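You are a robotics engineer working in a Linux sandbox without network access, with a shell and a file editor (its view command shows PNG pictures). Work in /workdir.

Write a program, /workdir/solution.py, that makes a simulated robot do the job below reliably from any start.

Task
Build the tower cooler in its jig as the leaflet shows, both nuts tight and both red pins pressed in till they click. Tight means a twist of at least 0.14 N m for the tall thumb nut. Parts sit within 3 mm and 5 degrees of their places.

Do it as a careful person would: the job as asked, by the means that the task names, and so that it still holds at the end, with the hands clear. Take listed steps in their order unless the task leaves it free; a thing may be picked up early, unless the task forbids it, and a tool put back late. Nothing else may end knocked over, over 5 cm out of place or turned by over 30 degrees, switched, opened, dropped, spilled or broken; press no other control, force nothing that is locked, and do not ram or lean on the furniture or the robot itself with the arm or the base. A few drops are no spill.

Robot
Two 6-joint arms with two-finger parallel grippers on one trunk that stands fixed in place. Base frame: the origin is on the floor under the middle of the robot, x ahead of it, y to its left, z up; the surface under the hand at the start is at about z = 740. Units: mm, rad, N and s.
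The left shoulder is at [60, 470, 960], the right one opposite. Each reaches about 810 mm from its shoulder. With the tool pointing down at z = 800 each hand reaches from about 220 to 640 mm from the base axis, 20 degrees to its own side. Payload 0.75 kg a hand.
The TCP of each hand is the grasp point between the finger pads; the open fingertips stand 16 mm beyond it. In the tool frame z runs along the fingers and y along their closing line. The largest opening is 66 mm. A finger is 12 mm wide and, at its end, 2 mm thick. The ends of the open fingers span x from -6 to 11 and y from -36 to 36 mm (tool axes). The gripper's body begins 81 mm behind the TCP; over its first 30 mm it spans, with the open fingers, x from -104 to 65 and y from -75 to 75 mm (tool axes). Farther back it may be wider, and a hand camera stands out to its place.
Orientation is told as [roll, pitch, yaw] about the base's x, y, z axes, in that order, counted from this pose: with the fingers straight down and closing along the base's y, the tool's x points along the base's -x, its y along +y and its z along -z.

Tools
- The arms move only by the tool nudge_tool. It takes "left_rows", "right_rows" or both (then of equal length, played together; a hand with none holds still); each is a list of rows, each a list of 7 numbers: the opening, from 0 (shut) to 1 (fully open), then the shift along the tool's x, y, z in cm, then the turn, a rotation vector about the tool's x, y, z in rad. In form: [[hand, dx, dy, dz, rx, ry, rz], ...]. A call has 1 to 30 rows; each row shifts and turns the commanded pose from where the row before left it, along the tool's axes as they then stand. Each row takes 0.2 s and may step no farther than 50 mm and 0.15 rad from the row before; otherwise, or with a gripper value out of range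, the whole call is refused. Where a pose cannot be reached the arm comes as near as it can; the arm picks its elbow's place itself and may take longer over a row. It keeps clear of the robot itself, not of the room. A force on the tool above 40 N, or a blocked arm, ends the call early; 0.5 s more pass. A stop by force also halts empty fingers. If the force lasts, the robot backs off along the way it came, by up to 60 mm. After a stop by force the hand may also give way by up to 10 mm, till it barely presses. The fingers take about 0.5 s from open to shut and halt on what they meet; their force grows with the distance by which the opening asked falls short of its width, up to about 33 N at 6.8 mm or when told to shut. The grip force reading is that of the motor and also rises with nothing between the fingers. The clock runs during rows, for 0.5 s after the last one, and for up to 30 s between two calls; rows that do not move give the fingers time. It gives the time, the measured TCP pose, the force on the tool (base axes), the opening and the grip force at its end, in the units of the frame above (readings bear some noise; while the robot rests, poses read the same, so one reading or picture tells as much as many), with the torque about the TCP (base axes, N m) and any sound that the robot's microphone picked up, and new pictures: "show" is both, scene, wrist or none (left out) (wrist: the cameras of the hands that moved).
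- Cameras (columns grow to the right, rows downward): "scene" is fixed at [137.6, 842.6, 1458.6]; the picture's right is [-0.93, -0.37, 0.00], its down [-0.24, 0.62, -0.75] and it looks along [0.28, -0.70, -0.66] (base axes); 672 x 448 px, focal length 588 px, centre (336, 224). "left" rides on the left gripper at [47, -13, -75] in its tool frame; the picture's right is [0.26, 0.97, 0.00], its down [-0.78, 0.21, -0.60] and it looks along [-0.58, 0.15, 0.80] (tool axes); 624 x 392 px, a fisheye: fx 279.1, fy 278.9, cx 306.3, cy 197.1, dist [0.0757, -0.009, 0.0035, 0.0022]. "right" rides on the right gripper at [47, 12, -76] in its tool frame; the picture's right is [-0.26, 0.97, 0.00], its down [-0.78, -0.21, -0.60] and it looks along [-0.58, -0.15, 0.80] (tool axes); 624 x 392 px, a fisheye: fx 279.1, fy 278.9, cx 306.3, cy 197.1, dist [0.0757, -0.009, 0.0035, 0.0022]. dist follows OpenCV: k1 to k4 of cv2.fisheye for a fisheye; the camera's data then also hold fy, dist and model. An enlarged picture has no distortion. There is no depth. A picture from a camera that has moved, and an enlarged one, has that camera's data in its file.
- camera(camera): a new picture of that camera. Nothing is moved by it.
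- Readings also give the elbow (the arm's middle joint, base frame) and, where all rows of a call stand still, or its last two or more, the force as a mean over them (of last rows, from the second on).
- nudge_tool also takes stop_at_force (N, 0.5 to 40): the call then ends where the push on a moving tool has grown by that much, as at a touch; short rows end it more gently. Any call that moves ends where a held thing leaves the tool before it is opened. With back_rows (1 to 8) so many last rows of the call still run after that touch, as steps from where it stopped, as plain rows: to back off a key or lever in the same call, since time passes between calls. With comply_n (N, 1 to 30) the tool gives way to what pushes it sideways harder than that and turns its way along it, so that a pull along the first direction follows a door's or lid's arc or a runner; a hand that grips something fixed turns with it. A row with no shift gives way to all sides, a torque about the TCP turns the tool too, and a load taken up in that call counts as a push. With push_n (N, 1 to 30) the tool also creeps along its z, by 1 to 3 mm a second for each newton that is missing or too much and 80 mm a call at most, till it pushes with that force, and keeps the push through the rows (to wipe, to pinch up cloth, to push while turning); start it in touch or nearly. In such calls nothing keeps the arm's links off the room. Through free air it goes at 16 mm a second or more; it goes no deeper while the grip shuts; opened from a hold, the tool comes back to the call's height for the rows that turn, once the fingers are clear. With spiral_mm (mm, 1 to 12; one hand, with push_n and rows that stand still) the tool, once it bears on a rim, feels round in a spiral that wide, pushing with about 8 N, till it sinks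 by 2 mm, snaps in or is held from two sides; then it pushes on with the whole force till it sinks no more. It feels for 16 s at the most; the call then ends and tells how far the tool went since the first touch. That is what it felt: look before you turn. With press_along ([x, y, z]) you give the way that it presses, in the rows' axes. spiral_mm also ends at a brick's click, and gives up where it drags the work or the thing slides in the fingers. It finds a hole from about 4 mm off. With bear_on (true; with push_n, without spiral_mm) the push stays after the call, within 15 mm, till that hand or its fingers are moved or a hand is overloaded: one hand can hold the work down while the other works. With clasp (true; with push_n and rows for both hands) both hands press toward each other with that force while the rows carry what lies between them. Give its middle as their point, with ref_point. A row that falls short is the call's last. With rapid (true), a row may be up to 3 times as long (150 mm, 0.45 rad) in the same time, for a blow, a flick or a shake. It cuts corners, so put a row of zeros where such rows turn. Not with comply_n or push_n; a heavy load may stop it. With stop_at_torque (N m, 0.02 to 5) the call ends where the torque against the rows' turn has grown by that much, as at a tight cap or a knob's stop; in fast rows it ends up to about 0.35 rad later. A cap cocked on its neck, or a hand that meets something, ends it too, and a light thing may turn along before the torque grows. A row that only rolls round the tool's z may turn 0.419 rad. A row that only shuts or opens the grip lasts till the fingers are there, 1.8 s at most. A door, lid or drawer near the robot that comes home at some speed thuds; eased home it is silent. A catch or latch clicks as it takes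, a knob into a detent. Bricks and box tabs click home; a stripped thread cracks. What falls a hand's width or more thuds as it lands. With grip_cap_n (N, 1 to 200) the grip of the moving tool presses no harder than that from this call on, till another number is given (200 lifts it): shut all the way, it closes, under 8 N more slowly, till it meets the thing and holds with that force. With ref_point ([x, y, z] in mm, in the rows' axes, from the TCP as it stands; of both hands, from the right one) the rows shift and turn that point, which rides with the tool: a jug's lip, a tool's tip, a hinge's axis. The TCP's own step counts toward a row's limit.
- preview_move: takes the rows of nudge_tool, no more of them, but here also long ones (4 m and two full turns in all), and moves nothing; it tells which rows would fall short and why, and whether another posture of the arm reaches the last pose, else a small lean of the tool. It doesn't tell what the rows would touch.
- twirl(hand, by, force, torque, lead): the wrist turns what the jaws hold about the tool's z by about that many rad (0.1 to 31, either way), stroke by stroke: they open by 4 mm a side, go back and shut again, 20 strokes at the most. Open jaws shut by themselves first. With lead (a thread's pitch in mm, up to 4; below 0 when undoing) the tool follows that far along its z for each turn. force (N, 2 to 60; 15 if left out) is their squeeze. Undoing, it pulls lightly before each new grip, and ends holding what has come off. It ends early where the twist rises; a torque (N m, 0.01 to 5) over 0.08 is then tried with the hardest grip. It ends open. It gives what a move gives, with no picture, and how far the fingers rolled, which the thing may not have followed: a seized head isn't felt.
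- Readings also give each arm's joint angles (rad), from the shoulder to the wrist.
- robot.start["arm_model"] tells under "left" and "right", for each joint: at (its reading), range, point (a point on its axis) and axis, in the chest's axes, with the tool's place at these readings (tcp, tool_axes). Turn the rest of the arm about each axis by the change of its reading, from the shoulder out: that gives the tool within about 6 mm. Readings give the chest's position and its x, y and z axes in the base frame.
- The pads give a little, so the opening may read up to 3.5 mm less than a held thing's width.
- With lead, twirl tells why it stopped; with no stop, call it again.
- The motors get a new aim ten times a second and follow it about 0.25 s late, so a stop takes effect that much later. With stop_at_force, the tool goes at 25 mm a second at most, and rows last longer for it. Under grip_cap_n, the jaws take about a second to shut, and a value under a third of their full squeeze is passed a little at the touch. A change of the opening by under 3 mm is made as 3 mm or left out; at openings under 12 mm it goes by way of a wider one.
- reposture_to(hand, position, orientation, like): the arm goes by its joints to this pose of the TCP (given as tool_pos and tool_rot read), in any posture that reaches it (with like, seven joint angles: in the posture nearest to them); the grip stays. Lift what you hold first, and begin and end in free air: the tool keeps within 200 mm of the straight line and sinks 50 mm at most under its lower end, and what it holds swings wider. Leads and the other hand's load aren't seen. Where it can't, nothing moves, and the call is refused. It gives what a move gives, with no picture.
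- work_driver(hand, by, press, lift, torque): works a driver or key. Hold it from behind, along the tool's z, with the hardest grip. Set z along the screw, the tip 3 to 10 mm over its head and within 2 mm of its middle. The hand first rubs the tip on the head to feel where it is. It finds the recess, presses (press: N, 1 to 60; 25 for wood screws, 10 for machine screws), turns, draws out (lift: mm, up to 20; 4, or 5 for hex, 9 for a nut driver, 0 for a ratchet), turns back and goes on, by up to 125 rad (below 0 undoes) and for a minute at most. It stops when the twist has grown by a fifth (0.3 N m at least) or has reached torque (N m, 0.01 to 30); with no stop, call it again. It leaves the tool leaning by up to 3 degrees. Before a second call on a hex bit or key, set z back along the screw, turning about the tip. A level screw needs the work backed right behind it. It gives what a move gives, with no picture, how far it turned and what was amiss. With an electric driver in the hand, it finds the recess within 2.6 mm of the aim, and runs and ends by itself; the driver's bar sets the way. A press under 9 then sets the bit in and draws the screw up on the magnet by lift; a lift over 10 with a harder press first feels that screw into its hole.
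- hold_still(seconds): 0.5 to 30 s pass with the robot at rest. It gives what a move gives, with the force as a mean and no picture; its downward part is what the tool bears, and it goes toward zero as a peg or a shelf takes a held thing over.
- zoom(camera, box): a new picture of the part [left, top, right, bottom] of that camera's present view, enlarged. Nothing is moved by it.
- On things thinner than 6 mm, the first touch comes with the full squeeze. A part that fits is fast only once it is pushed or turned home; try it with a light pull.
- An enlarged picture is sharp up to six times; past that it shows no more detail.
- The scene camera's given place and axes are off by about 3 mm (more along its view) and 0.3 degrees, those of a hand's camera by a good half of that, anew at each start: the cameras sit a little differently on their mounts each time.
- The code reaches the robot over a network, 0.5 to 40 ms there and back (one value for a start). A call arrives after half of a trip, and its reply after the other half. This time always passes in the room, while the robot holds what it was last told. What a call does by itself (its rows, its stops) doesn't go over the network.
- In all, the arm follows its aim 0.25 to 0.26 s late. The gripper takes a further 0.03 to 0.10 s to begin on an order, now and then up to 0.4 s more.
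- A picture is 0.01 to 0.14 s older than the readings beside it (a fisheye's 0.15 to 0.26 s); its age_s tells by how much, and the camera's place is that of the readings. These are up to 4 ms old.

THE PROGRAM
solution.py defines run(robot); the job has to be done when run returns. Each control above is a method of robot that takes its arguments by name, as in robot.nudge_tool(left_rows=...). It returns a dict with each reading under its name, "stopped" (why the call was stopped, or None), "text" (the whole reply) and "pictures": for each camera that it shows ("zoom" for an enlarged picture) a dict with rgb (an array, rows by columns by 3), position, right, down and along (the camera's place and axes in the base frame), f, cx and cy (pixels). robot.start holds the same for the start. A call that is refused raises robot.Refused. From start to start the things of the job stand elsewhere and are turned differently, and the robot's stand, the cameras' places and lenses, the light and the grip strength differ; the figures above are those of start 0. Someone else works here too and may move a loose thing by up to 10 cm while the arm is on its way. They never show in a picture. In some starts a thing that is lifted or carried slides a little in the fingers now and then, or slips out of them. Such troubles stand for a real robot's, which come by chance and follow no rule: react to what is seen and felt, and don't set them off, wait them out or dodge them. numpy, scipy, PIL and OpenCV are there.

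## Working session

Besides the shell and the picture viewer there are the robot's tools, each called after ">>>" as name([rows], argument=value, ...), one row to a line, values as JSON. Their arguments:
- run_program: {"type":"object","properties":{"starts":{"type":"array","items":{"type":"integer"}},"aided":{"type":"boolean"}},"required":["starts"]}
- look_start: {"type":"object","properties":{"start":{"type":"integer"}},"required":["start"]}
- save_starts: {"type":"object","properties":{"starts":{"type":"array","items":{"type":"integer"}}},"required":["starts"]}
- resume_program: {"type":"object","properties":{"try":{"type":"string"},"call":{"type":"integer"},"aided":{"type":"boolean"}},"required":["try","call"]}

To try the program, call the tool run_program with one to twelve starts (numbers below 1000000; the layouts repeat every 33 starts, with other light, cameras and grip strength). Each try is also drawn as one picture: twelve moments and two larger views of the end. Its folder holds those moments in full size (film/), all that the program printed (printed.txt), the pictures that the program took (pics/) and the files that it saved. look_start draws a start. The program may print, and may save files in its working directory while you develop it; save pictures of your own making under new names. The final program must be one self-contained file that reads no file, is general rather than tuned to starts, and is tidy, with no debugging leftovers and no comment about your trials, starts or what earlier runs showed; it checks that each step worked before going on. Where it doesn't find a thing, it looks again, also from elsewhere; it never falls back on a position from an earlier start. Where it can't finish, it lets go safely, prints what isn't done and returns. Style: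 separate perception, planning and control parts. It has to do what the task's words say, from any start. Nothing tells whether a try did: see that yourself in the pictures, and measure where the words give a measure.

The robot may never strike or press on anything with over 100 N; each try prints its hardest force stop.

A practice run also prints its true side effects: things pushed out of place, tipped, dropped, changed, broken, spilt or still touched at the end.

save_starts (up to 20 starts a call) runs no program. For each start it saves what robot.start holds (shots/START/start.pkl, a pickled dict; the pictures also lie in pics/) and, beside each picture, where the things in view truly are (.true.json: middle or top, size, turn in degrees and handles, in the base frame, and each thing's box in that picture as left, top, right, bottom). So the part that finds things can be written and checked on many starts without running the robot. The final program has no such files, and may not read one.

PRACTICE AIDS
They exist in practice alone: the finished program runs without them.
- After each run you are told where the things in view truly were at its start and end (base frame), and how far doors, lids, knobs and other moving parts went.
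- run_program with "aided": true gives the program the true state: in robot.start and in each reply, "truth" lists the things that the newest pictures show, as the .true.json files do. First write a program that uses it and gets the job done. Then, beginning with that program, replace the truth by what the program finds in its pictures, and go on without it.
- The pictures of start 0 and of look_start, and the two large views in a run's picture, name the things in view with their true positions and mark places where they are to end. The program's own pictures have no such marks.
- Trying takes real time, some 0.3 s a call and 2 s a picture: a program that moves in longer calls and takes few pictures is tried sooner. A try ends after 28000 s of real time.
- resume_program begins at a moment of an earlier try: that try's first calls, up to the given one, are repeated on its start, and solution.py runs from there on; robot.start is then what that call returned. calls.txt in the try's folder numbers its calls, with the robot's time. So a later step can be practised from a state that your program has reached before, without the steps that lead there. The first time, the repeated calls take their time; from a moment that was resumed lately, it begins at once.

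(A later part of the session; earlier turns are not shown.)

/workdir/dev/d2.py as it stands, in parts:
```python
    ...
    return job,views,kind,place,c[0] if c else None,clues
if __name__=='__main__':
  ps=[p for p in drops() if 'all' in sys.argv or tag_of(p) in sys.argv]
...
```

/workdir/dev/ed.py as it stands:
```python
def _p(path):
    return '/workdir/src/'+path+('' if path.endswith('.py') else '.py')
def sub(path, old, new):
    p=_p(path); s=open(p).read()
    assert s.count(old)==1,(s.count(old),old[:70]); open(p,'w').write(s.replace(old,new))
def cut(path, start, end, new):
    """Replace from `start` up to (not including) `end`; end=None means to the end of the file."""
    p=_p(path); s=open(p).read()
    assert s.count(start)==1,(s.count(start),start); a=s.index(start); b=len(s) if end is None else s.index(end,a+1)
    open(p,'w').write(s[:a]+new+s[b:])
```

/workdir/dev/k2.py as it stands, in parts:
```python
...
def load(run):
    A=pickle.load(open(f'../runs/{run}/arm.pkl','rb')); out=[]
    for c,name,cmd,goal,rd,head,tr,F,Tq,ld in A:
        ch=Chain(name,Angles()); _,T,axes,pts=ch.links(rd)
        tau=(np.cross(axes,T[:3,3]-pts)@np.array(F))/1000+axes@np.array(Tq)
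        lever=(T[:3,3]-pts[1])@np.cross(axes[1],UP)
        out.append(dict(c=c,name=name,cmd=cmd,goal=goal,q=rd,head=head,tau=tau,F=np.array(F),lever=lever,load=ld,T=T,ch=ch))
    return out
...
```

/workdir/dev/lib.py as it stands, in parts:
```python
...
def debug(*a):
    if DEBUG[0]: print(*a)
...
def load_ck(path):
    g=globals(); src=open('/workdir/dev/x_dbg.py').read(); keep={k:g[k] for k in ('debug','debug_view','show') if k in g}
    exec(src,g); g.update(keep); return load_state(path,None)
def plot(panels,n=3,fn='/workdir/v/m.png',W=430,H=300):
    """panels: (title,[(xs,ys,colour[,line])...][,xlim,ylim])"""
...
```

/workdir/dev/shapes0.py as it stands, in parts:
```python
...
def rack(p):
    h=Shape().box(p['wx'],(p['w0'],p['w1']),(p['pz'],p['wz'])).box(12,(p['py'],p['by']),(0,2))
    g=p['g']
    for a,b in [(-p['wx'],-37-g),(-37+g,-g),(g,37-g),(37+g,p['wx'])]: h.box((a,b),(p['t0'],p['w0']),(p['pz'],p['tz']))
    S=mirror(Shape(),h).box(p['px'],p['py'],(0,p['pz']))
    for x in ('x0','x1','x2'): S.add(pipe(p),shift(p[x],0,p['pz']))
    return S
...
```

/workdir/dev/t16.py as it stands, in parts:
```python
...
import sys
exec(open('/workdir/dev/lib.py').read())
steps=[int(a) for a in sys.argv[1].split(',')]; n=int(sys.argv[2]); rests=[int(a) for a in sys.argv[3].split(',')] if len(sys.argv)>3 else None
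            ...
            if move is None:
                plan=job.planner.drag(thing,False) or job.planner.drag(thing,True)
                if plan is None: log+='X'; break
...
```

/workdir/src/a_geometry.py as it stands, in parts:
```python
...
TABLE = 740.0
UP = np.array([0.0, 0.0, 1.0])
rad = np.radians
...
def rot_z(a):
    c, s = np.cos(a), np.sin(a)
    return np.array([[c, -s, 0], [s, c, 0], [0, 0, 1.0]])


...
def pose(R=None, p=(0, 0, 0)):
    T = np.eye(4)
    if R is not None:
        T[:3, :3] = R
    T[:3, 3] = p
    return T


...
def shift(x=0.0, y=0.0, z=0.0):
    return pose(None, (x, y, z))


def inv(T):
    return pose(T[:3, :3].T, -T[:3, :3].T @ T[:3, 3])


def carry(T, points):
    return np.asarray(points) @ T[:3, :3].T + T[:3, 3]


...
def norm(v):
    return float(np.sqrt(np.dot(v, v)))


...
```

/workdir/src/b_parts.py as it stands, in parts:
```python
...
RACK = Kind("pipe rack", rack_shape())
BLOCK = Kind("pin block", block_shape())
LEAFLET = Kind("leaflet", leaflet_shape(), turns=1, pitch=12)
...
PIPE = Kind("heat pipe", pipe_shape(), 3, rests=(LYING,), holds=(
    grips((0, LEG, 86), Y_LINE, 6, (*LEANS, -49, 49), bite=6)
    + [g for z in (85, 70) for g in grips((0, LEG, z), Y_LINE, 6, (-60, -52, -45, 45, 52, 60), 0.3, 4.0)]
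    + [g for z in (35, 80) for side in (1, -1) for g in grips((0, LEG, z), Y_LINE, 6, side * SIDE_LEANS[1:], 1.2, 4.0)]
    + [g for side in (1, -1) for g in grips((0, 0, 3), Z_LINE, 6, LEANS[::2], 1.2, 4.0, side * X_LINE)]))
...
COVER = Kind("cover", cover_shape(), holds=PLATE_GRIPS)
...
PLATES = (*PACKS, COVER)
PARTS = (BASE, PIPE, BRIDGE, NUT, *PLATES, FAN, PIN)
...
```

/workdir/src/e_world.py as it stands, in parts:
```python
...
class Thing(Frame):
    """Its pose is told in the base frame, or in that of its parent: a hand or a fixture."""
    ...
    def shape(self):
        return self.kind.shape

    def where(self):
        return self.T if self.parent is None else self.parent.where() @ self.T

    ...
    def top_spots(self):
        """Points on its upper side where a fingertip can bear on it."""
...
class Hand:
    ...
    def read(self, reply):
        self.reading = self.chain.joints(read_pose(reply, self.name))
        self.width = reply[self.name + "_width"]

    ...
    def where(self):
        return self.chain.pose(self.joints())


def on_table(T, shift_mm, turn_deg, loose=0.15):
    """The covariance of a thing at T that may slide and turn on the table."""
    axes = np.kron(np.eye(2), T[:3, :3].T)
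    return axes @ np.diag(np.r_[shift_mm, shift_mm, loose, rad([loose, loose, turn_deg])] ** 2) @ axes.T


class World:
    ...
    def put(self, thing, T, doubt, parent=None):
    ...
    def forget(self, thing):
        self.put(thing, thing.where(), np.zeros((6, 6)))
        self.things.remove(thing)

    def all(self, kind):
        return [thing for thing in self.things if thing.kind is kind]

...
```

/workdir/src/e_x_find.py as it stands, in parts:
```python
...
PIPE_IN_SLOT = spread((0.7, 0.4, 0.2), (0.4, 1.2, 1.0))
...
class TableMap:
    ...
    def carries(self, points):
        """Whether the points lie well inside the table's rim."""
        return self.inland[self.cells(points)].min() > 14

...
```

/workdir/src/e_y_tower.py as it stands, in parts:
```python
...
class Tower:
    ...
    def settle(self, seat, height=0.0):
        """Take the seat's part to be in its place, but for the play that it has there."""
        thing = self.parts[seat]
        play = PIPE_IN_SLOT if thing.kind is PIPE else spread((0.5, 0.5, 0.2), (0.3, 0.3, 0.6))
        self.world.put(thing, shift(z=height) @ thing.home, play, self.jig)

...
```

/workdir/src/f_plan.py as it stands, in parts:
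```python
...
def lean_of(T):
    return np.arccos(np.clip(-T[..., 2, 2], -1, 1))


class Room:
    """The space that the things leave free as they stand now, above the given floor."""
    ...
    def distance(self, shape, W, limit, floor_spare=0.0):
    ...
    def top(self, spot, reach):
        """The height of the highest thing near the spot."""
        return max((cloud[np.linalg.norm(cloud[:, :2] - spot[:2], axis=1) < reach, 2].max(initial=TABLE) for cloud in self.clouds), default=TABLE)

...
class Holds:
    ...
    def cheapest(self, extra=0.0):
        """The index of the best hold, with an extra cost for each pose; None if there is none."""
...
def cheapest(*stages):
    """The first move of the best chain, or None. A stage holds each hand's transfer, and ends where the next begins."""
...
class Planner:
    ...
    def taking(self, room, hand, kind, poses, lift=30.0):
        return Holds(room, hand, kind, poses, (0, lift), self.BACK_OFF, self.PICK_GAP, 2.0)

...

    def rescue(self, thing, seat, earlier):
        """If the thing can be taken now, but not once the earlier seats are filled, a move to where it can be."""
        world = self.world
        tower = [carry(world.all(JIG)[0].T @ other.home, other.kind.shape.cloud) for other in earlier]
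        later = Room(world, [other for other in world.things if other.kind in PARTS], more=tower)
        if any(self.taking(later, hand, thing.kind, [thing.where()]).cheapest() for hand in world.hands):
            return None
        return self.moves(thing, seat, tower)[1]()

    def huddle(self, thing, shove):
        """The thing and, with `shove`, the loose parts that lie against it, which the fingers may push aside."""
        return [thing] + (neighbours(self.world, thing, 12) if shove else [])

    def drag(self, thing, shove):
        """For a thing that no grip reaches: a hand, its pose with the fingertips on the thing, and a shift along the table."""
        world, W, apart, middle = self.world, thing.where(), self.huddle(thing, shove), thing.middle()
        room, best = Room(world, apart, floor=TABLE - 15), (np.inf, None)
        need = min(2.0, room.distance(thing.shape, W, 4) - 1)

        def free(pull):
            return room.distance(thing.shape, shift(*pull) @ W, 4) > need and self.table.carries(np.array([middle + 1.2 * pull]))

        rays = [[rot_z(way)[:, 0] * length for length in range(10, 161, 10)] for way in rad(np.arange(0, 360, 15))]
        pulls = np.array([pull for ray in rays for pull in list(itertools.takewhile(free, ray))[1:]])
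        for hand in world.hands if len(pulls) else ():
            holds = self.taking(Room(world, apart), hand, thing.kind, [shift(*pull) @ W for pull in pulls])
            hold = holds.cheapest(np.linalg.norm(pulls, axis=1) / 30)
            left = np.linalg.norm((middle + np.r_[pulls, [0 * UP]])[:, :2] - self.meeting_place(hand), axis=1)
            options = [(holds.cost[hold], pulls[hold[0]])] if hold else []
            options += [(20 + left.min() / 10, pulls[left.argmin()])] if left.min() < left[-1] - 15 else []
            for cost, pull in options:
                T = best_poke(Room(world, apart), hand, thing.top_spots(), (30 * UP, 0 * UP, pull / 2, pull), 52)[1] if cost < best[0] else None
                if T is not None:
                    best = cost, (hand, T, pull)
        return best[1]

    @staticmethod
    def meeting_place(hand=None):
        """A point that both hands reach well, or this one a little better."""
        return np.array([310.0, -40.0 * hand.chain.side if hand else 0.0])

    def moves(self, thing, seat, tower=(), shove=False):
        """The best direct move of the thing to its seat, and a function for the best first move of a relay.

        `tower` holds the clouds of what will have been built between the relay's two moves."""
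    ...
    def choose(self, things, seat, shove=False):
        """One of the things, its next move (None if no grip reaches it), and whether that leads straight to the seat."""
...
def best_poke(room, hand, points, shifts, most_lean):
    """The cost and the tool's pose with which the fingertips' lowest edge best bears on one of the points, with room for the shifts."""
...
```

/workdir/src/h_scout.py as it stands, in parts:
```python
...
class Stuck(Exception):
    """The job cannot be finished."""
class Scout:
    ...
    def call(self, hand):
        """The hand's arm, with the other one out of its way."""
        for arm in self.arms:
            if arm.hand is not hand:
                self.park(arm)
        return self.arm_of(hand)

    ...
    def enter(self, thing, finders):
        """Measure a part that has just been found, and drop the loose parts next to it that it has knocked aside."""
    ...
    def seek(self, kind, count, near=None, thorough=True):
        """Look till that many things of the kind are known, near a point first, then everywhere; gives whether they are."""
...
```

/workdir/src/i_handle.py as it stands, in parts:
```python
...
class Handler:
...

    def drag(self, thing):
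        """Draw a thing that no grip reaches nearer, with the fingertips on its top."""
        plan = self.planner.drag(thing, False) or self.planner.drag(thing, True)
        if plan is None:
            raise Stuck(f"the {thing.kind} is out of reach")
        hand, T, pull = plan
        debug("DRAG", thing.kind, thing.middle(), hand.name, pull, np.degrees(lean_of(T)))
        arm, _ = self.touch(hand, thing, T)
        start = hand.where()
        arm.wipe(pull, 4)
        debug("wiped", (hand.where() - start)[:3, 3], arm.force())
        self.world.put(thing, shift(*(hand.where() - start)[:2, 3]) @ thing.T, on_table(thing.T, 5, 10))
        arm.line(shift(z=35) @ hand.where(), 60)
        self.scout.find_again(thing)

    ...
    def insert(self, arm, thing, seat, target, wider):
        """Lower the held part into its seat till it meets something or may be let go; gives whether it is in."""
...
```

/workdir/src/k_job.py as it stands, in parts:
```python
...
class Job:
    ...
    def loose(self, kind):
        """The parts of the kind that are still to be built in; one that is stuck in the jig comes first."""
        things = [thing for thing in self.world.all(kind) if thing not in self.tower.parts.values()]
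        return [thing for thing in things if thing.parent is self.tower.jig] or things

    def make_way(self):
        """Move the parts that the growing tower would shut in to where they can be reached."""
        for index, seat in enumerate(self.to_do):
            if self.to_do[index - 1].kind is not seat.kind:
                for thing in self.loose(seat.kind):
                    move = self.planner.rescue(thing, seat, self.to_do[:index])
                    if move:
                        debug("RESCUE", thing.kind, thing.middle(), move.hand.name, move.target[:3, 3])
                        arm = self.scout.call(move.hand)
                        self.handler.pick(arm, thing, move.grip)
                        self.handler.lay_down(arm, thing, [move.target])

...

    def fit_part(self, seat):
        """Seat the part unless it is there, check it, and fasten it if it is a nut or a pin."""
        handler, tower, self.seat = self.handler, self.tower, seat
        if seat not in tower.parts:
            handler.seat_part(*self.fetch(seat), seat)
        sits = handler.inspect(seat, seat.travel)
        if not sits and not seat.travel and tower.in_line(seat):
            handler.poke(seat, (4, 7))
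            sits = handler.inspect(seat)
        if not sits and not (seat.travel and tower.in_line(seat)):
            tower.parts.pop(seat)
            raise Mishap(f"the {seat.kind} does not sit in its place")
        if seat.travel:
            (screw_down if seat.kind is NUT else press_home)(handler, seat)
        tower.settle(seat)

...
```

```bash
cd /workdir/dev; ls -d ../runs/*start8; cat > /tmp/e.py <<'E'
from ed import *
cut('f_plan','''    def rescue(self, thing, seat, earlier):''','''    def huddle(''','''    def shut_in(self, thing, tower):
        """Whether no hand could take the thing once these clouds stand in the jig, even with all other parts gone."""
        later = Room(self.world, [other for other in self.world.things if other.kind in PARTS], more=tower)
        return not any(self.taking(later, hand, thing.kind, [thing.where()]).cheapest() for hand in self.world.hands)

''')
cut('f_plan','''    def drag(self, thing, shove):''','''    @staticmethod''','''    def pulls(self, thing, room):
        """The shifts along the table for which the thing has room."""
        W, middle = thing.where(), thing.middle()
        need = min(2.0, room.distance(thing.shape, W, 4, 20) - 1)

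        def free(pull):
            return room.distance(thing.shape, shift(*pull) @ W, 4, 20) > need and self.table.carries(np.array([middle + 1.2 * pull]))

        rays = [[rot_z(way)[:, 0] * length for length in range(10, 161, 10)] for way in rad(np.arange(0, 360, 15))]
        return np.reshape([pull for ray in rays for pull in list(itertools.takewhile(free, ray))[1:]], (-1, 3))

    def drag(self, thing, shove=False):
        """For a thing that no grip reaches: a hand, its pose with the fingertips on the thing, and a shift along the table.

        Best is a shift to where the thing can be gripped, next one toward the place that the hands reach well."""
        world, room = self.world, Room(self.world, self.huddle(thing, shove))
        pulls, spots, options = self.pulls(thing, room), thing.top_spots(), []
        for hand in world.hands if len(pulls) else ():
            if best_poke(room, hand, spots, (30 * UP, 0 * UP), 52)[1] is None:
                continue
            gain = norm(thing.middle()[:2] - self.meeting_place(hand))
            gain -= np.linalg.norm((thing.middle() + pulls)[:, :2] - self.meeting_place(hand), axis=1)
            options += [(60 - gain[index] / 10, hand, pulls[index]) for index in np.flatnonzero(gain > 8)]
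            for taker in world.hands:
                holds = self.taking(room, taker, thing.kind, [shift(*pull) @ thing.where() for pull in pulls])
                for hold in itertools.islice(iter(lambda: holds.cheapest(np.linalg.norm(pulls, axis=1) / 30), None), 3):
                    options.append((holds.cost[hold] + norm(pulls[hold[0]]) / 30, hand, pulls[hold[0]]))
                    holds.cost[np.linalg.norm(pulls - pulls[hold[0]], axis=1) < 25] = np.inf
        tried = []
        for _, hand, pull in sorted(options, key=lambda option: option[0]):
            if len(tried) < 30 and all(other is not hand or norm(pull - before) > 18 for other, before in tried):
                tried.append((hand, pull))
                T = best_poke(room, hand, spots, (30 * UP, 0 * UP, pull / 2, pull), 52)[1]
                if T is not None:
                    return hand, T, pull
        return None if shove else self.drag(thing, True)

''')
sub('i_handle','''    def drag(self, thing):
        """Draw a thing that no grip reaches nearer, with the fingertips on its top."""
        plan = self.planner.drag(thing, False) or self.planner.drag(thing, True)
        if plan is None:
            raise Stuck(f"the {thing.kind} is out of reach")
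        hand, T, pull = plan
''','''    def drag(self, thing, hand, T, pull):
        """Draw a thing that no grip reaches nearer, with the fingertips on its top."""
''')
cut('k_job','''    def make_way(self):''','''    def fit_part(self''','''    def bring_nearer(self, thing, move):
        """Carry the thing by the move or, without one, drag it; gives whether there was a way to."""
        if move:
            debug("MOVE", thing.kind, thing.middle(), move.hand.name, "relay", round(move.cost, 1), move.target[:3, 3], "lean", np.degrees(lean_of(thing.where() @ move.grip.T)).round(), np.degrees(lean_of(move.grip.T)).round())
            arm = self.scout.call(move.hand)
            self.handler.pick(arm, thing, move.grip)
            self.handler.lay_down(arm, thing, [move.target])
            return True
        plan = self.planner.drag(thing)
        if plan:
            self.handler.drag(thing, *plan)
        return plan is not None

    def make_way(self):
        """Move the parts that the growing tower would shut in to where they can be reached."""
        planner, jig, left = self.planner, self.tower.jig, []
        for index, seat in enumerate(self.to_do):
            tower = [carry(jig.T @ other.home, other.kind.shape.cloud) for other in self.to_do[:index]]
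            for _ in range(6 * (self.to_do[index - 1].kind is not seat.kind)):
                near = [thing for thing in self.loose(seat.kind) if thing not in left and norm(thing.middle() - jig.middle()) < 260]
                thing = next((thing for thing in near if planner.shut_in(thing, tower)), None)
                if thing is None:
                    break
                debug("RESCUE", thing.kind, thing.middle())
                if not self.bring_nearer(thing, planner.moves(thing, seat, tower)[1]()):
                    left.append(thing)

    def fetch(self, seat):
        """Get a part for the seat into a grip in which it can be seated."""
        for _ in range(10):
            if not self.scout.seek(seat.kind, sum(other.kind is seat.kind for other in self.tower.parts) + 1):
                raise Stuck(f"no {seat.kind} was found")
            things = self.loose(seat.kind)
            thing, move, direct = self.planner.choose(things, seat)
            if move and direct:
                debug("MOVE", thing.kind, thing.middle(), move.hand.name, "direct", round(move.cost, 1), "lean", np.degrees(lean_of(thing.where() @ move.grip.T)).round(), np.degrees(lean_of(move.grip.T)).round())
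                arm = self.scout.call(move.hand)
                self.handler.pick(arm, thing, move.grip)
                return arm, thing
            if not any(self.bring_nearer(other, move) for other in ([thing] if move else things)):
                break
        raise Stuck(f"the {seat.kind} could not be brought within reach")

''')
E
PYTHONPATH=. python3 /tmp/e.py; cat > t18.py <<'E'
"""t18.py run:start:ck ... : dry run of make_way and of all fetches, with ideal moves"""
import sys
exec(open('/workdir/dev/lib.py').read())
class H:
    def __init__(s,job): s.job=job; s.w=job.world; s.log=[]
    def pick(s,arm,thing,grip): s.p=thing.middle()
    def lay_down(s,arm,thing,poses):
        W=poses[0]; rack=s.w.all(RACK)[0]; s.log.append('r')
        s.w.put(thing,*((inv(rack.T)@W,PIPE_IN_SLOT,rack) if thing.kind is PIPE and W[2,2]>.9 else (W,on_table(W,1,1))))
    def drag(s,thing,hand,T,pull):
        s.log.append('g(%s %d,%d by %d,%d)'%(thing.kind.name[:3],*thing.middle()[:2],*pull[:2])); W=shift(*pull*.9)@thing.T; s.w.put(thing,W,on_table(W,1,1))
def dry(job,first=True):
    w=job.world; job.handler=h=H(job); job.scout.call=lambda hand:None; job.scout.seek=lambda *a:True
    for hand in w.hands: hand.shunned=[]
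    t0=time.process_time()
    try:
        if first: job.make_way(); h.log.append('|')
        for seat in job.to_do:
            _,thing=job.fetch(seat); h.log.append('.'); job.tower.enter(seat,thing,seat.T); job.tower.settle(seat)
    except Stuck as e: h.log.append('STUCK '+str(e)+str([t.middle().round() for t in job.loose(seat.kind)]))
    return ''.join(h.log)+' %.0fs'%(time.process_time()-t0)
if __name__=='__main__':
  for a in sys.argv[1:]:
    r,s,ck=a.split(':'); job=load_ck(f'/workdir/runs/{r}_start{s}/ck_{int(ck):02d}.pkl')
    print(a,dry(job,ck=='0'),flush=True)
E
sed -i 's/plan=job.planner.drag(thing,False) or job.planner.drag(thing,True)/plan=job.planner.drag(thing)/' t16.py
python3 t18.py 030:8:0 030:12:0 030:0:0 > /tmp/a.txt 2>&1 & python3 t18.py 030:8:8 030:1:0 030:19:0; wait; cat /tmp/a.txt
```

```text
../runs/006_start8
../runs/022_start8
../runs/024_start8
../runs/025_start8
../runs/026_start8
../runs/027_start8
../runs/030_start8
030:8:8 g(cop 681,-119 by -38,-10)g(cop 646,-128 by -24,43)STUCK the copper pack could not be brought within reach[array([624., -90., 744.])] 7s
030:1:0 g(alu 617,-99 by -35,-35)|..................r. 8s
030:19:0 |......r............r. 10s
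030:8:0 g(cop 682,-119 by -74,129)g(cop 614,-2 by -14,-14)g(cop 602,-15 by -69,39)|.....r...r..r.r.r.r.r....r. 17s
030:12:0 |......r........g(cov 690,269 by -48,12)....r. 14s
030:0:0 |......r.......g(alu 716,314 by -70,0)...r... 5s
```

```bash
cd /workdir/dev; cat > t19.py <<'E'
exec(open('/workdir/dev/lib.py').read())
pts={}
L={}
for s in range(20):
    c=sorted(glob.glob(f'/workdir/runs/0[23]*_start{s}/ck_00.pkl'))
    if not c: print('none',s); continue
    L[s]=c[-1]
print({s:p.split('/')[3][:3] for s,p in L.items()})
import json
P=[];Q=[]
for s in range(20):
    seen={}
    for f in glob.glob(f'/workdir/shots/{s}/**/*.true.json',recursive=True):
        d=json.load(open(f)); d=d if isinstance(d,list) else d.get('things',d)
        for t in d: seen[(t['name'],tuple(t.get('centre',t.get('top',[0,0,0]))))]=t
    pts[s]=list(seen)
pickle.dump(L,open('/tmp/L.pkl','wb'))
ser={}; rel={}
for s,p in L.items():
    job=load_ck(p); j=job.tower.jig.T[:3,3]
    for t in job.world.things:
        if t.parent is None and t.kind in PARTS+(BLOCK,):
            c={'thumb nut':'r','red pin':'m','fan':'k','base':'o','bridge':'c','pin block':'g'}.get(t.kind.name,'b')
            ser.setdefault(c,[]).append(t.middle()[:2]); rel.setdefault(c,[]).append(t.middle()[:2]-j[:2])
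    print(s,j[:2].round(),[(t.kind.name[:4],*(t.middle()-j)[:2].round().astype(int).tolist()) for t in job.world.things if t.kind in (RACK,BLOCK,LEAFLET)],end='; ')
plot([('abs',[(-np.array(v)[:,1],np.array(v)[:,0],c) for c,v in ser.items()]),('rel',[(-np.array(v)[:,1],np.array(v)[:,0],c) for c,v in rel.items()])],2,W=800,H=420)
E
python3 t19.py
```

```text
{0: '030', 1: '030', 2: '024', 3: '026', 4: '024', 5: '026', 6: '026', 7: '030', 8: '030', 9: '024', 10: '026', 11: '026', 12: '030', 13: '030', 14: '030', 15: '030', 16: '026', 17: '030', 18: '026', 19: '030'}
0 [461.  45.] [('leaf', 298, -43), ('pipe', 69, -200), ('pin ', 87, -357)]; 1 [ 462. -100.] [('leaf', 328, 6), ('pipe', 68, -200), ('pin ', 90, -354)]; 2 [459. -46.] [('leaf', 346, 9), ('pipe', 72, -199), ('pin ', 94, -354)]; 3 [409.  99.] [('leaf', 331, -69), ('pipe', 70, -200), ('pin ', 92, -356)]; 4 [ 461. -104.] [('leaf', 334, -4), ('pipe', 68, -200), ('pin ', 90, -354)]; 5 [457.  -4.] [('leaf', 328, 37), ('pipe', 69, -200), ('pin ', 94, -359)]; 6 [465.  -0.] [('leaf', 324, 8), ('pipe', 72, -199), ('pin ', 96, -353)]; 7 [407.   0.] [('leaf', 318, 10), ('pipe', 71, -198), ('pin ', 93, -353)]; 8 [ 515. -154.] [('leaf', 320, 44), ('pipe', 68, -198), ('pin ', 86, -353)]; 9 [411. -50.] [('leaf', 319, -95), ('pipe', 70, -199), ('pin ', 93, -354)]; 10 [462.  -6.] [('leaf', 333, -54), ('pipe', 67, -201), ('pin ', 89, -358)]; 11 [454. -51.] [('leaf', 331, 107), ('pipe', 71, -200), ('pin ', 89, -357)]; 12 [412.  -3.] [('leaf', 312, -14), ('pipe', 67, -202), ('pin ', 84, -359)]; 13 [455.   1.] [('leaf', 300, -95), ('pipe', 70, -198), ('pin ', 93, -353)]; 14 [ 466. -103.] [('leaf', 319, -87), ('pipe', 67, -200), ('pin ', 89, -353)]; 15 [465. -46.] [('leaf', 320, 59), ('pipe', 70, -200), ('pin ', 91, -356)]; 16 [508.   3.]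 [('leaf', 296, 52), ('pipe', 72, -200), ('pin ', 94, -355)]; 17 [457. 150.] [('leaf', 328, -60), ('pipe', 68, -199), ('pin ', 89, -356)]; 18 [451.  52.] [('leaf', 319, -20), ('pipe', 68, -200), ('pin ', 93, -354)]; 19 [418.  -5.] [('leaf', 311, 7), ('pipe', 64, -200), ('pin ', 85, -356)]; 
```

View /workdir/v/m.png

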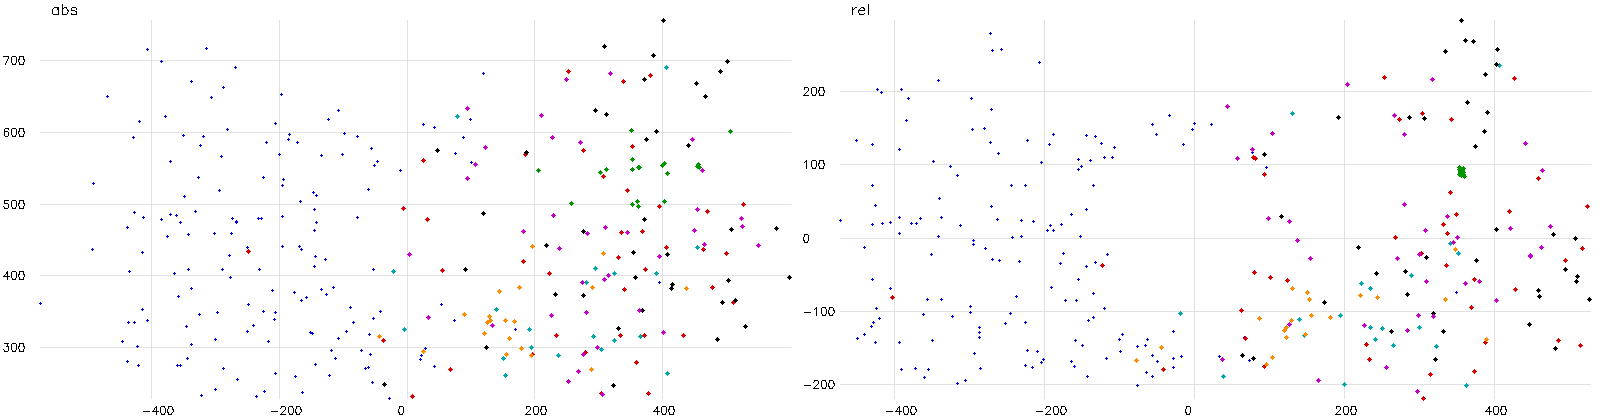

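```bash
cd /workdir/dev; cat > t20.py <<'E'
"""t20.py a b | i,j,k: dry runs on synthetic layouts"""
import sys; sys.path.insert(0,'/workdir/dev')
from t18 import *
L=pickle.load(open('/tmp/L.pkl','rb'))
if not os.path.exists('/tmp/pool.pkl'):
    pool={}
    for p in L.values():
        for t in load_ck(p).world.things:
            if t.parent is None and t.kind in PARTS: pool.setdefault('plate' if t.kind in PLATES else 'other',[]).append(t.middle()[:2])
    pickle.dump(pool,open('/tmp/pool.pkl','wb'))
pool=pickle.load(open('/tmp/pool.pkl','rb'))
def synth(i):
    rng=np.random.default_rng(i); job=load_ck(L[i%20]); w=job.world
    parts=[t for t in w.things if t.parent is None and t.kind in PARTS]
    for t in parts: w.forget(t)
    for t in parts:
        kind=t.kind; room=Room(w); rest=kind.rests[0]
        for _ in range(2000):
            P=pool['plate' if kind in PLATES else 'other']; xy=P[rng.integers(len(P))]+rng.normal(0,35,2)
            R=rot_z(rng.uniform(0,7)); W=pose(R,np.r_[xy,TABLE]-R@(carry(rest,kind.shape.middle)*(1,1,0)))@rest
            if min(norm(xy-(60,470)),norm(xy-(60,-470)))<712 and xy[0]>228 and room.distance(kind.shape,W,25,40)>18 and job.scout.table.carries(carry(W,kind.shape.corners)): break
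        w.put(t,W,on_table(W,1,1))
    return job
if __name__=='__main__':
    for i in (range(int(sys.argv[1]),int(sys.argv[2])) if len(sys.argv)>2 else map(int,sys.argv[1].split(','))):
        job=synth(i); print(i,job.tower.jig.T[:2,3].round(),dry(job),flush=True)
E
python3 t20.py 0 1; (timeout 540 python3 t20.py 1 40 > /tmp/a.txt 2>&1 &); timeout 540 python3 t20.py 40 80 > /tmp/b.txt 2>&1; sleep 3; cat /tmp/a.txt /tmp/b.txt | wc -l; cat /tmp/a.txt /tmp/b.txt | grep -c "g("; cat /tmp/a.txt /tmp/b.txt | grep "STUCK\|rror" | cut -c1-330
```

```text
0 [461.  45.] |......r.........r...r. 11s
31
11
IndexError: list index out of range
```

```bash
cat /tmp/a.txt /tmp/b.txt | cut -c1-250
```

```text
1 [ 462. -100.] |......r......r.g(alu 247,246 by 20,0).....r. 20s
2 [459. -46.] |......r.......r.g(cov 614,177 by -34,19)....r. 13s
3 [409.  99.] r|r......r............r. 18s
4 [ 461. -104.] |......r..r.....r.....r. 13s
5 [457.  -4.] g(cop 626,126 by -43,24)|g(bas 619,-99 by -25,14).............g(alu 708,361 by -77,20)...... 8s
6 [465.  -0.] |......r..g(cop 682,394 by -57,15).....g(alu 631,210 by -34,19)...... 45s
7 [407.   0.] |.............g(alu 686,405 by -38,10)...... 3s
8 [ 515. -154.] |........r...r.r.r.g(cov 680,289 by -57,15)r....r. 11s
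9 [411. -50.] |................... 2s
40 [461.  45.] g(alu 606,226 by -30,0)|......r............. 6s
41 [ 462. -100.] g(alu 596,80 by -56,-56)r|......r.......g(alu 718,278 by -106,28)....r.r. 13s
42 [459. -46.] g(cop 621,65 by -69,39)|..............g(cov 709,245 by -86,49)..... 5s
43 [409.  99.] |r......r............. 5s
44 [ 461. -104.] |......r............r. 7s
45 [457.  -4.] g(red 649,-119 by -98,98)|......r............. 30s
46 [465.  -0.] |..................r. 30s
47 [407.   0.] |......r..........r..r. 7s
48 [ 515. -154.] g(red 653,-111 by -35,-35)r|r......r.r.r...r.r.g(alu 686,321 by -48,12)r.r..... 19s
49 [411. -50.] g(cov 573,81 by -51,29)|....r............... 3s
Traceback (most recent call last):
  File "/workdir/dev/t20.py", line 26, in <module>
    job=synth(i); print(i,job.tower.jig.T[:2,3].round(),dry(job),flush=True)
                                                        ~~~^^^^^
  File "/workdir/dev/t18.py", line 19, in dry
    _,thing=job.fetch(seat); h.log.append('.'); job.tower.enter(seat,thing,seat.T); job.tower.settle(seat)
            ~~~~~~~~~^^^^^^
  File "/workdir/src/k_job.py", line 93, in fetch
    thing, move, direct = self.planner.choose(things, seat)
                          ~~~~~~~~~~~~~~~~~~~^^^^^^^^^^^^^^
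  File "/workdir/src/f_plan.py", line 379, in choose
    first, direct, _ = options[0]
                       ~~~~~~~^^^
IndexError: list index out of range
```

```bash
cd /workdir/dev; python3 - <<'E'
s=open('t20.py').read()
s=s.replace("    for t in parts: w.forget(t)\n","    for t in parts: w.forget(t)\n    parts=[Thing(k,pose()) for k in PARTS if k is not PIPE for _ in range(k.count)]\n")
open('t20.py','w').write(s)
E
grep -h "blob\|MOVE" ../runs/026_start10/log.txt | tail -22 | cut -c1-120; (timeout 560 python3 t20.py 10 50 > /tmp/a.txt 2>&1 &); timeout 560 python3 t20.py 50 90 > /tmp/b.txt 2>&1; sleep 3; cat /tmp/a.txt /tmp/b.txt | wc -l; cat /tmp/a.txt /tmp/b.txt | grep -c "g("; cat /tmp/a.txt /tmp/b.txt | grep "STUCK\|rror" | cut -c1-330
```

```text
[816 1136] MOVE aluminium pack [322.71  94.65 744.22] left direct 1.5 lean 21.0 21.0
[848 1171] MOVE aluminium pack [488.72 330.62 744.24] left direct 1.5 lean 21.0 21.0
[883 1215] MOVE aluminium pack [439.6  168.75 744.23] left direct 1.9 lean 21.0 21.0
[913 1246] MOVE aluminium pack [ 557.33 -102.08  744.23] right direct 3.9 lean 14.0 14.0
[944 1289] MOVE cover [620.68 377.61 748.05] left direct 3.7 lean 21.0 21.0
[975 1325] MOVE fan [ 624.07 -311.49  780.56] right direct 1.6 lean 28.0 28.0
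[1006 1363] MOVE fan [ 312.13 -486.08  780.66] right direct 0.5 lean 14.0 14.0
[1031 1394] MOVE red pin [ 590.45 -446.75  747.03] right relay 6.0 lean 5.0 85.0
[1033 1404] blob [335. 341.] 243 red pin 0.84 0.84 [ 586. -456.]
[1048 1419] MOVE red pin [ 274.66 -114.94  747.05] left direct 5.7 lean 45.0 45.0
[1051 1428] blob [322. 332.] 243 red pin 0.81 0.81 [ 269. -125.]
[1124 1519] blob [ 47. 224.] 162 red pin 0.5 0.52 [ 500. -260.]
[1139 1549] blob [229. 488.] 136 red pin 0.75 0.75 [ 502. -258.]
[1139 1549] MOVE red pin [ 511.23 -264.94  747.05] right direct 8.2 lean 42.0 50.0
[1141 1552] blob [316. 326.] 210 red pin 0.15 0.25 [ 518. -270.]
[1147 1561] MOVE red pin [ 513.33 -265.68  748.93] right relay 7.6 lean 24.0 105.0
[1163 1584] MOVE red pin [308.12 -85.6  747.05] right direct 5.5 lean 45.0 45.0
[1165 1590] blob [335. 378.] 265 red pin 0.85 0.88 [325. -81.]
[1169 1597] MOVE red pin [316.41 -88.03 747.05] right relay 5.9 lean 5.0 95.0
[1171 1604] blob [310. 284.] 244 red pin 0.85 0.85 [324. -80.]
[1189 1621] MOVE red pin [309.59 -46.   747.05] right direct 5.5 lean 45.0 45.0
[1191 1628] blob [317. 348.] 254 red pin 0.86 0.86 [303. -39.]
79
32
16 [508.   3.] |......r........g(cov 647,-98 by -60,0)g(cov 593,-98 by -19,5)STUCK the cover could not be brought within reach[array([576., -94., 748.])] 24s
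```

```bash
cd /workdir/dev; cat > /tmp/t.py <<'E'
import sys; sys.path.insert(0,'/workdir/dev')
from t20 import *
job=synth(16); w=job.world; pl=job.planner; thing=w.all(COVER)[0]; seat=job.to_do[14]
tower=[carry(job.tower.jig.T @ o.home, o.kind.shape.cloud) for o in job.to_do[:14]]
print(thing.middle(),np.degrees(np.arctan2(thing.T[1,0],thing.T[0,0])),pl.shut_in(thing,tower),pl.moves(thing,seat,tower)[1](),pl.drag(thing))
print([(t.kind,t.middle()[:2]) for t in w.things if norm(t.middle()-thing.middle())<200])
later = Room(w, [o for o in w.things if o.kind in PARTS], more=tower)
for hand in w.hands:
    h=pl.taking(later,hand,thing.kind,[thing.where()]); i=h.cheapest(); print(hand.name,i,i and h.cost[i])
E
python3 /tmp/t.py
```

```text
[647.17 -98.72 748.  ] 68.95104816056335 True None None
[(jig, array([508.45,   3.25])), (pipe rack, array([ 580.54, -196.49])), (heat pipe, array([ 543.53, -196.83])), (heat pipe, array([ 580.53, -196.51])), (heat pipe, array([ 617.53, -196.19])), (cover, array([647.17, -98.72]))]
left None None
right None None
```

```bash
cd /workdir; f(){ n=$(grep -n "$2" runs/030_start$1/log.txt | head -1 | cut -d: -f1); sed -n "$((n-$3)),$((n+$4))p" runs/030_start$1/log.txt | grep -v "eased\|jig fit" | cut -c1-130; echo ...; }; f 13 "not clicked" 58 14; f 15 "fan does not sit" 40 8
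```

```text
[1052 1473] seated fit 0.6 500 [-1.5 -0.4 -0.7  0.5  1.8  0. ]
[1053 1473] CHECKPOINT 17 call 1053 cpu 187 wall 2156
[1054 1473] seated fit 0.77 397 [ 0.3  0.4 -0.9 -0.2  0.4  0.3]
[1054 1473] MOVE red pin [ 395.77 -308.    747.04] right direct 6.2 lean 45.0 45.0
[1056 1480] blob [338. 316.] 263 red pin 0.87 0.87 [ 400. -296.]
[1056 1480] second opinion 0.87 (0.87, np.float64(0.0), 0)
[1056 1480] pick fit red pin 0.87 232 [ 0.   2.7 -1.1  0.4  0.   0. ]
[1062 1485] gripped 12.0 20.6 [ 0.2  0.3  0.2 -0.  -0.2 -0.1]
[1065 1492] load fit 0.88 60 [-0.4  0.5 -0.3 -0.1 -0.  -0.1]
[1065 1492]   guide 0.77 454 [-0.67  0.3  -0.28]
[1069 1494] load fit 0.84 62 [ 0.   0.  -0.1  0.1 -0.2 -0.3]
[1069 1494]   guide 0.8 456 [-0.62  0.32 -0.23]
[1071 1496]   at [ 0.92 -0.23 10.44] [ 0.02  0.01 -0.24] [0.1 0.6 1.7] 12.0
[1072 1497]   at [0.28 0.25 8.23] [-0.1   0.12 -0.07] [-0.9 -1.1  1.4] 12.0
[1073 1497]   at [0.56 0.75 5.55] [-0.02 -0.   -0.23] [0.9 0.2 1.2] 12.0
[1074 1498]   at [1.45 0.6  4.31] [-0.25 -0.29  0.15] [0.9 2.5 4.8] 12.0
[1075 1501] rubbed 2
[1075 1501]   at [ 0.46 -0.58  2.35] [-0.02 -0.01  0.16] [3.6 0.4 3. ] 12.0
[1076 1502]   at [ 0.73 -0.14  2.26] [ 0.03 -0.13  0.32] [-0.6  0.   5.4] 12.0
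[1077 1505] rubbed 3
[1077 1505]   at [ 0.2  -1.35  1.92] [ 0.1  0.1 -0. ] [ 2.3 -1.1  3.9] 12.0
[1078 1505] load fit 0.82 47 [-0.5 -0.   0.2 -0.2  2.   0.3]
[1078 1505]   guide 0.77 469 [-1.51 -0.24 -0.11]
[1078 1505]   at [-0.24 -1.05  1.58] [-0.08 -1.85  0.23] [ 2.3 -1.1  3.9] 12.0
[1081 1508] seated fit 0.86 94 [-0.1 -0.1  3.9  0.1 -1.5 -0. ]
[1081 1508] poke right 19.999999999999993
[1083 1512] pick fit red pin 0.86 113 [-0.1 -0.2 -0.  -0.3  0.3 -0.1]
[1090 1518] pushed 8 [-2.31 -3.05 17.74] [-5.1 -5.7  4.9] 0
[1091 1519] pushed 14 [-2.72 -3.95 16.76] [-4.1 -4.   8.5] 0
[1092 1520] pushed 20 [-3.22 -4.64 15.27] [-0.2 -1.1 15.1] 0
[1093 1522] pushed 25 [-3.12 -5.14 14.87] [ 2.1  2.5 19.4] 0
[1094 1523] pushed 29 [-3.02 -5.43 14.87] [-0.8 -1.1 19.2] 0
[1095 1524] pushed 33 [-3.63 -6.24 14.48] [-1.3 -1.5 16.7] 0
[1097 1526] TROUBLE Mishap('the pin has not clicked')
[1100 1528] seated fit 0.88 93 [-0.2  0.6  3.6  0.7 -1.6  0.1]
[1100 1528] poke right 19.999999999999993
[1102 1529] pick fit red pin 0.4 110 [-0.1 -0.   0.1 -0.1 -0.2  0.1]
[1110 1536] EXTRA nudge_tool {'heard': 'snap'}
[1110 1536] pushed 8 [-1.63 -1.02 13.37] [ 2.5  3.7 10.1] 1
...
[858 1291]   at [-0.76 -0.45 12.29] [-0.17  0.16  0.07] [-1.5 -0.7  0.6] 6.0
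[859 1292]   at [-0.04 -0.65  8.9 ] [-0.08  0.23 -0.18] [1.5 1.7 1.7] 6.0
[860 1293]   at [1.52 0.78 7.3 ] [ 0.48 -0.09 -0.68] [ 5.1  2.5 13.1] 6.0
[861 1296] rubbed 2
[861 1296]   at [ 0.23 -1.05  7.32] [ 0.23  0.16 -0.57] [-3.  -1.2  7.9] 6.0
[862 1296]   at [2.44 1.29 7.63] [ 0.74 -0.35 -0.52] [-0.7 -1.8  8.5] 6.0
[863 1300] rubbed 3
[863 1300]   at [ 1.24 -2.16  7.29] [-0.05  0.13 -0.53] [-2.5 -1.2  7.5] 6.0
[868 1304] load fit 0.63 500 [ 0.1  0.1 -0.1  0.6 -0.6 -0.3]
[868 1304]   guide 0.86 500 [ 1.16 -0.23 -0.03]
[870 1306]   at [ 2.12  0.97 14.18] [ 0.27 -0.39  0.12] [0.7 2.5 2.1] 6.0
[871 1307]   at [-0.7  -0.66  8.81] [ 0.01  0.24 -0.07] [-3.  -2.9 -0.2] 6.0
[872 1307]   at [-0.03 -0.73  8.39] [-0.04  0.13 -0.11] [-0.1  0.3  1.3] 6.0
[873 1308]   at [0.52 0.89 5.81] [ 0.15 -0.12 -0.19] [0.4 1.7 2.2] 6.0
[874 1309]   at [0.16 1.44 3.11] [ 0.2  -0.17 -0.24] [-0.3 -0.3 10.7] 6.0
[875 1312] rubbed 2.5
[875 1312]   at [-0.4   1.2   2.84] [ 0.32 -0.11 -0.12] [-2.6 -0.3  6.4] 6.0
[876 1313]   at [0.29 2.34 2.65] [ 0.72 -0.18 -0.21] [-1.8 -1.2 13.9] 6.0
[877 1316] rubbed 3.5
[877 1316]   at [-0.28  1.2   2.63] [ 0.32 -0.11 -0.12] [-0.7  0.3  9.3] 6.0
[877 1316]   at [-0.28  1.2   2.63] [ 0.32 -0.11 -0.12] [-0.7  0.3  9.3] 6.0
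[880 1319] seated fit 0.7 500 [ 4.6 -0.   3.9  0.2 -4.7 -0.2]
[882 1323] seated fit 0.72 500 [ 4.1  0.3  2.6  0.2 -3.9  0.3]
[882 1323] TROUBLE Mishap('the fan does not sit in its place')
[885 1326] seated fit 0.83 500 [-0.6 -0.   1.6 -0.2  0.2 -0.2]
[885 1326] MOVE fan [489.18 -47.83 837.9 ] right direct 0.9 lean 22.0 21.0
[887 1330] pick fit fan 0.67 500 [ 0.1  0.2  0.2  0.1 -0.1 -0.1]
...
```

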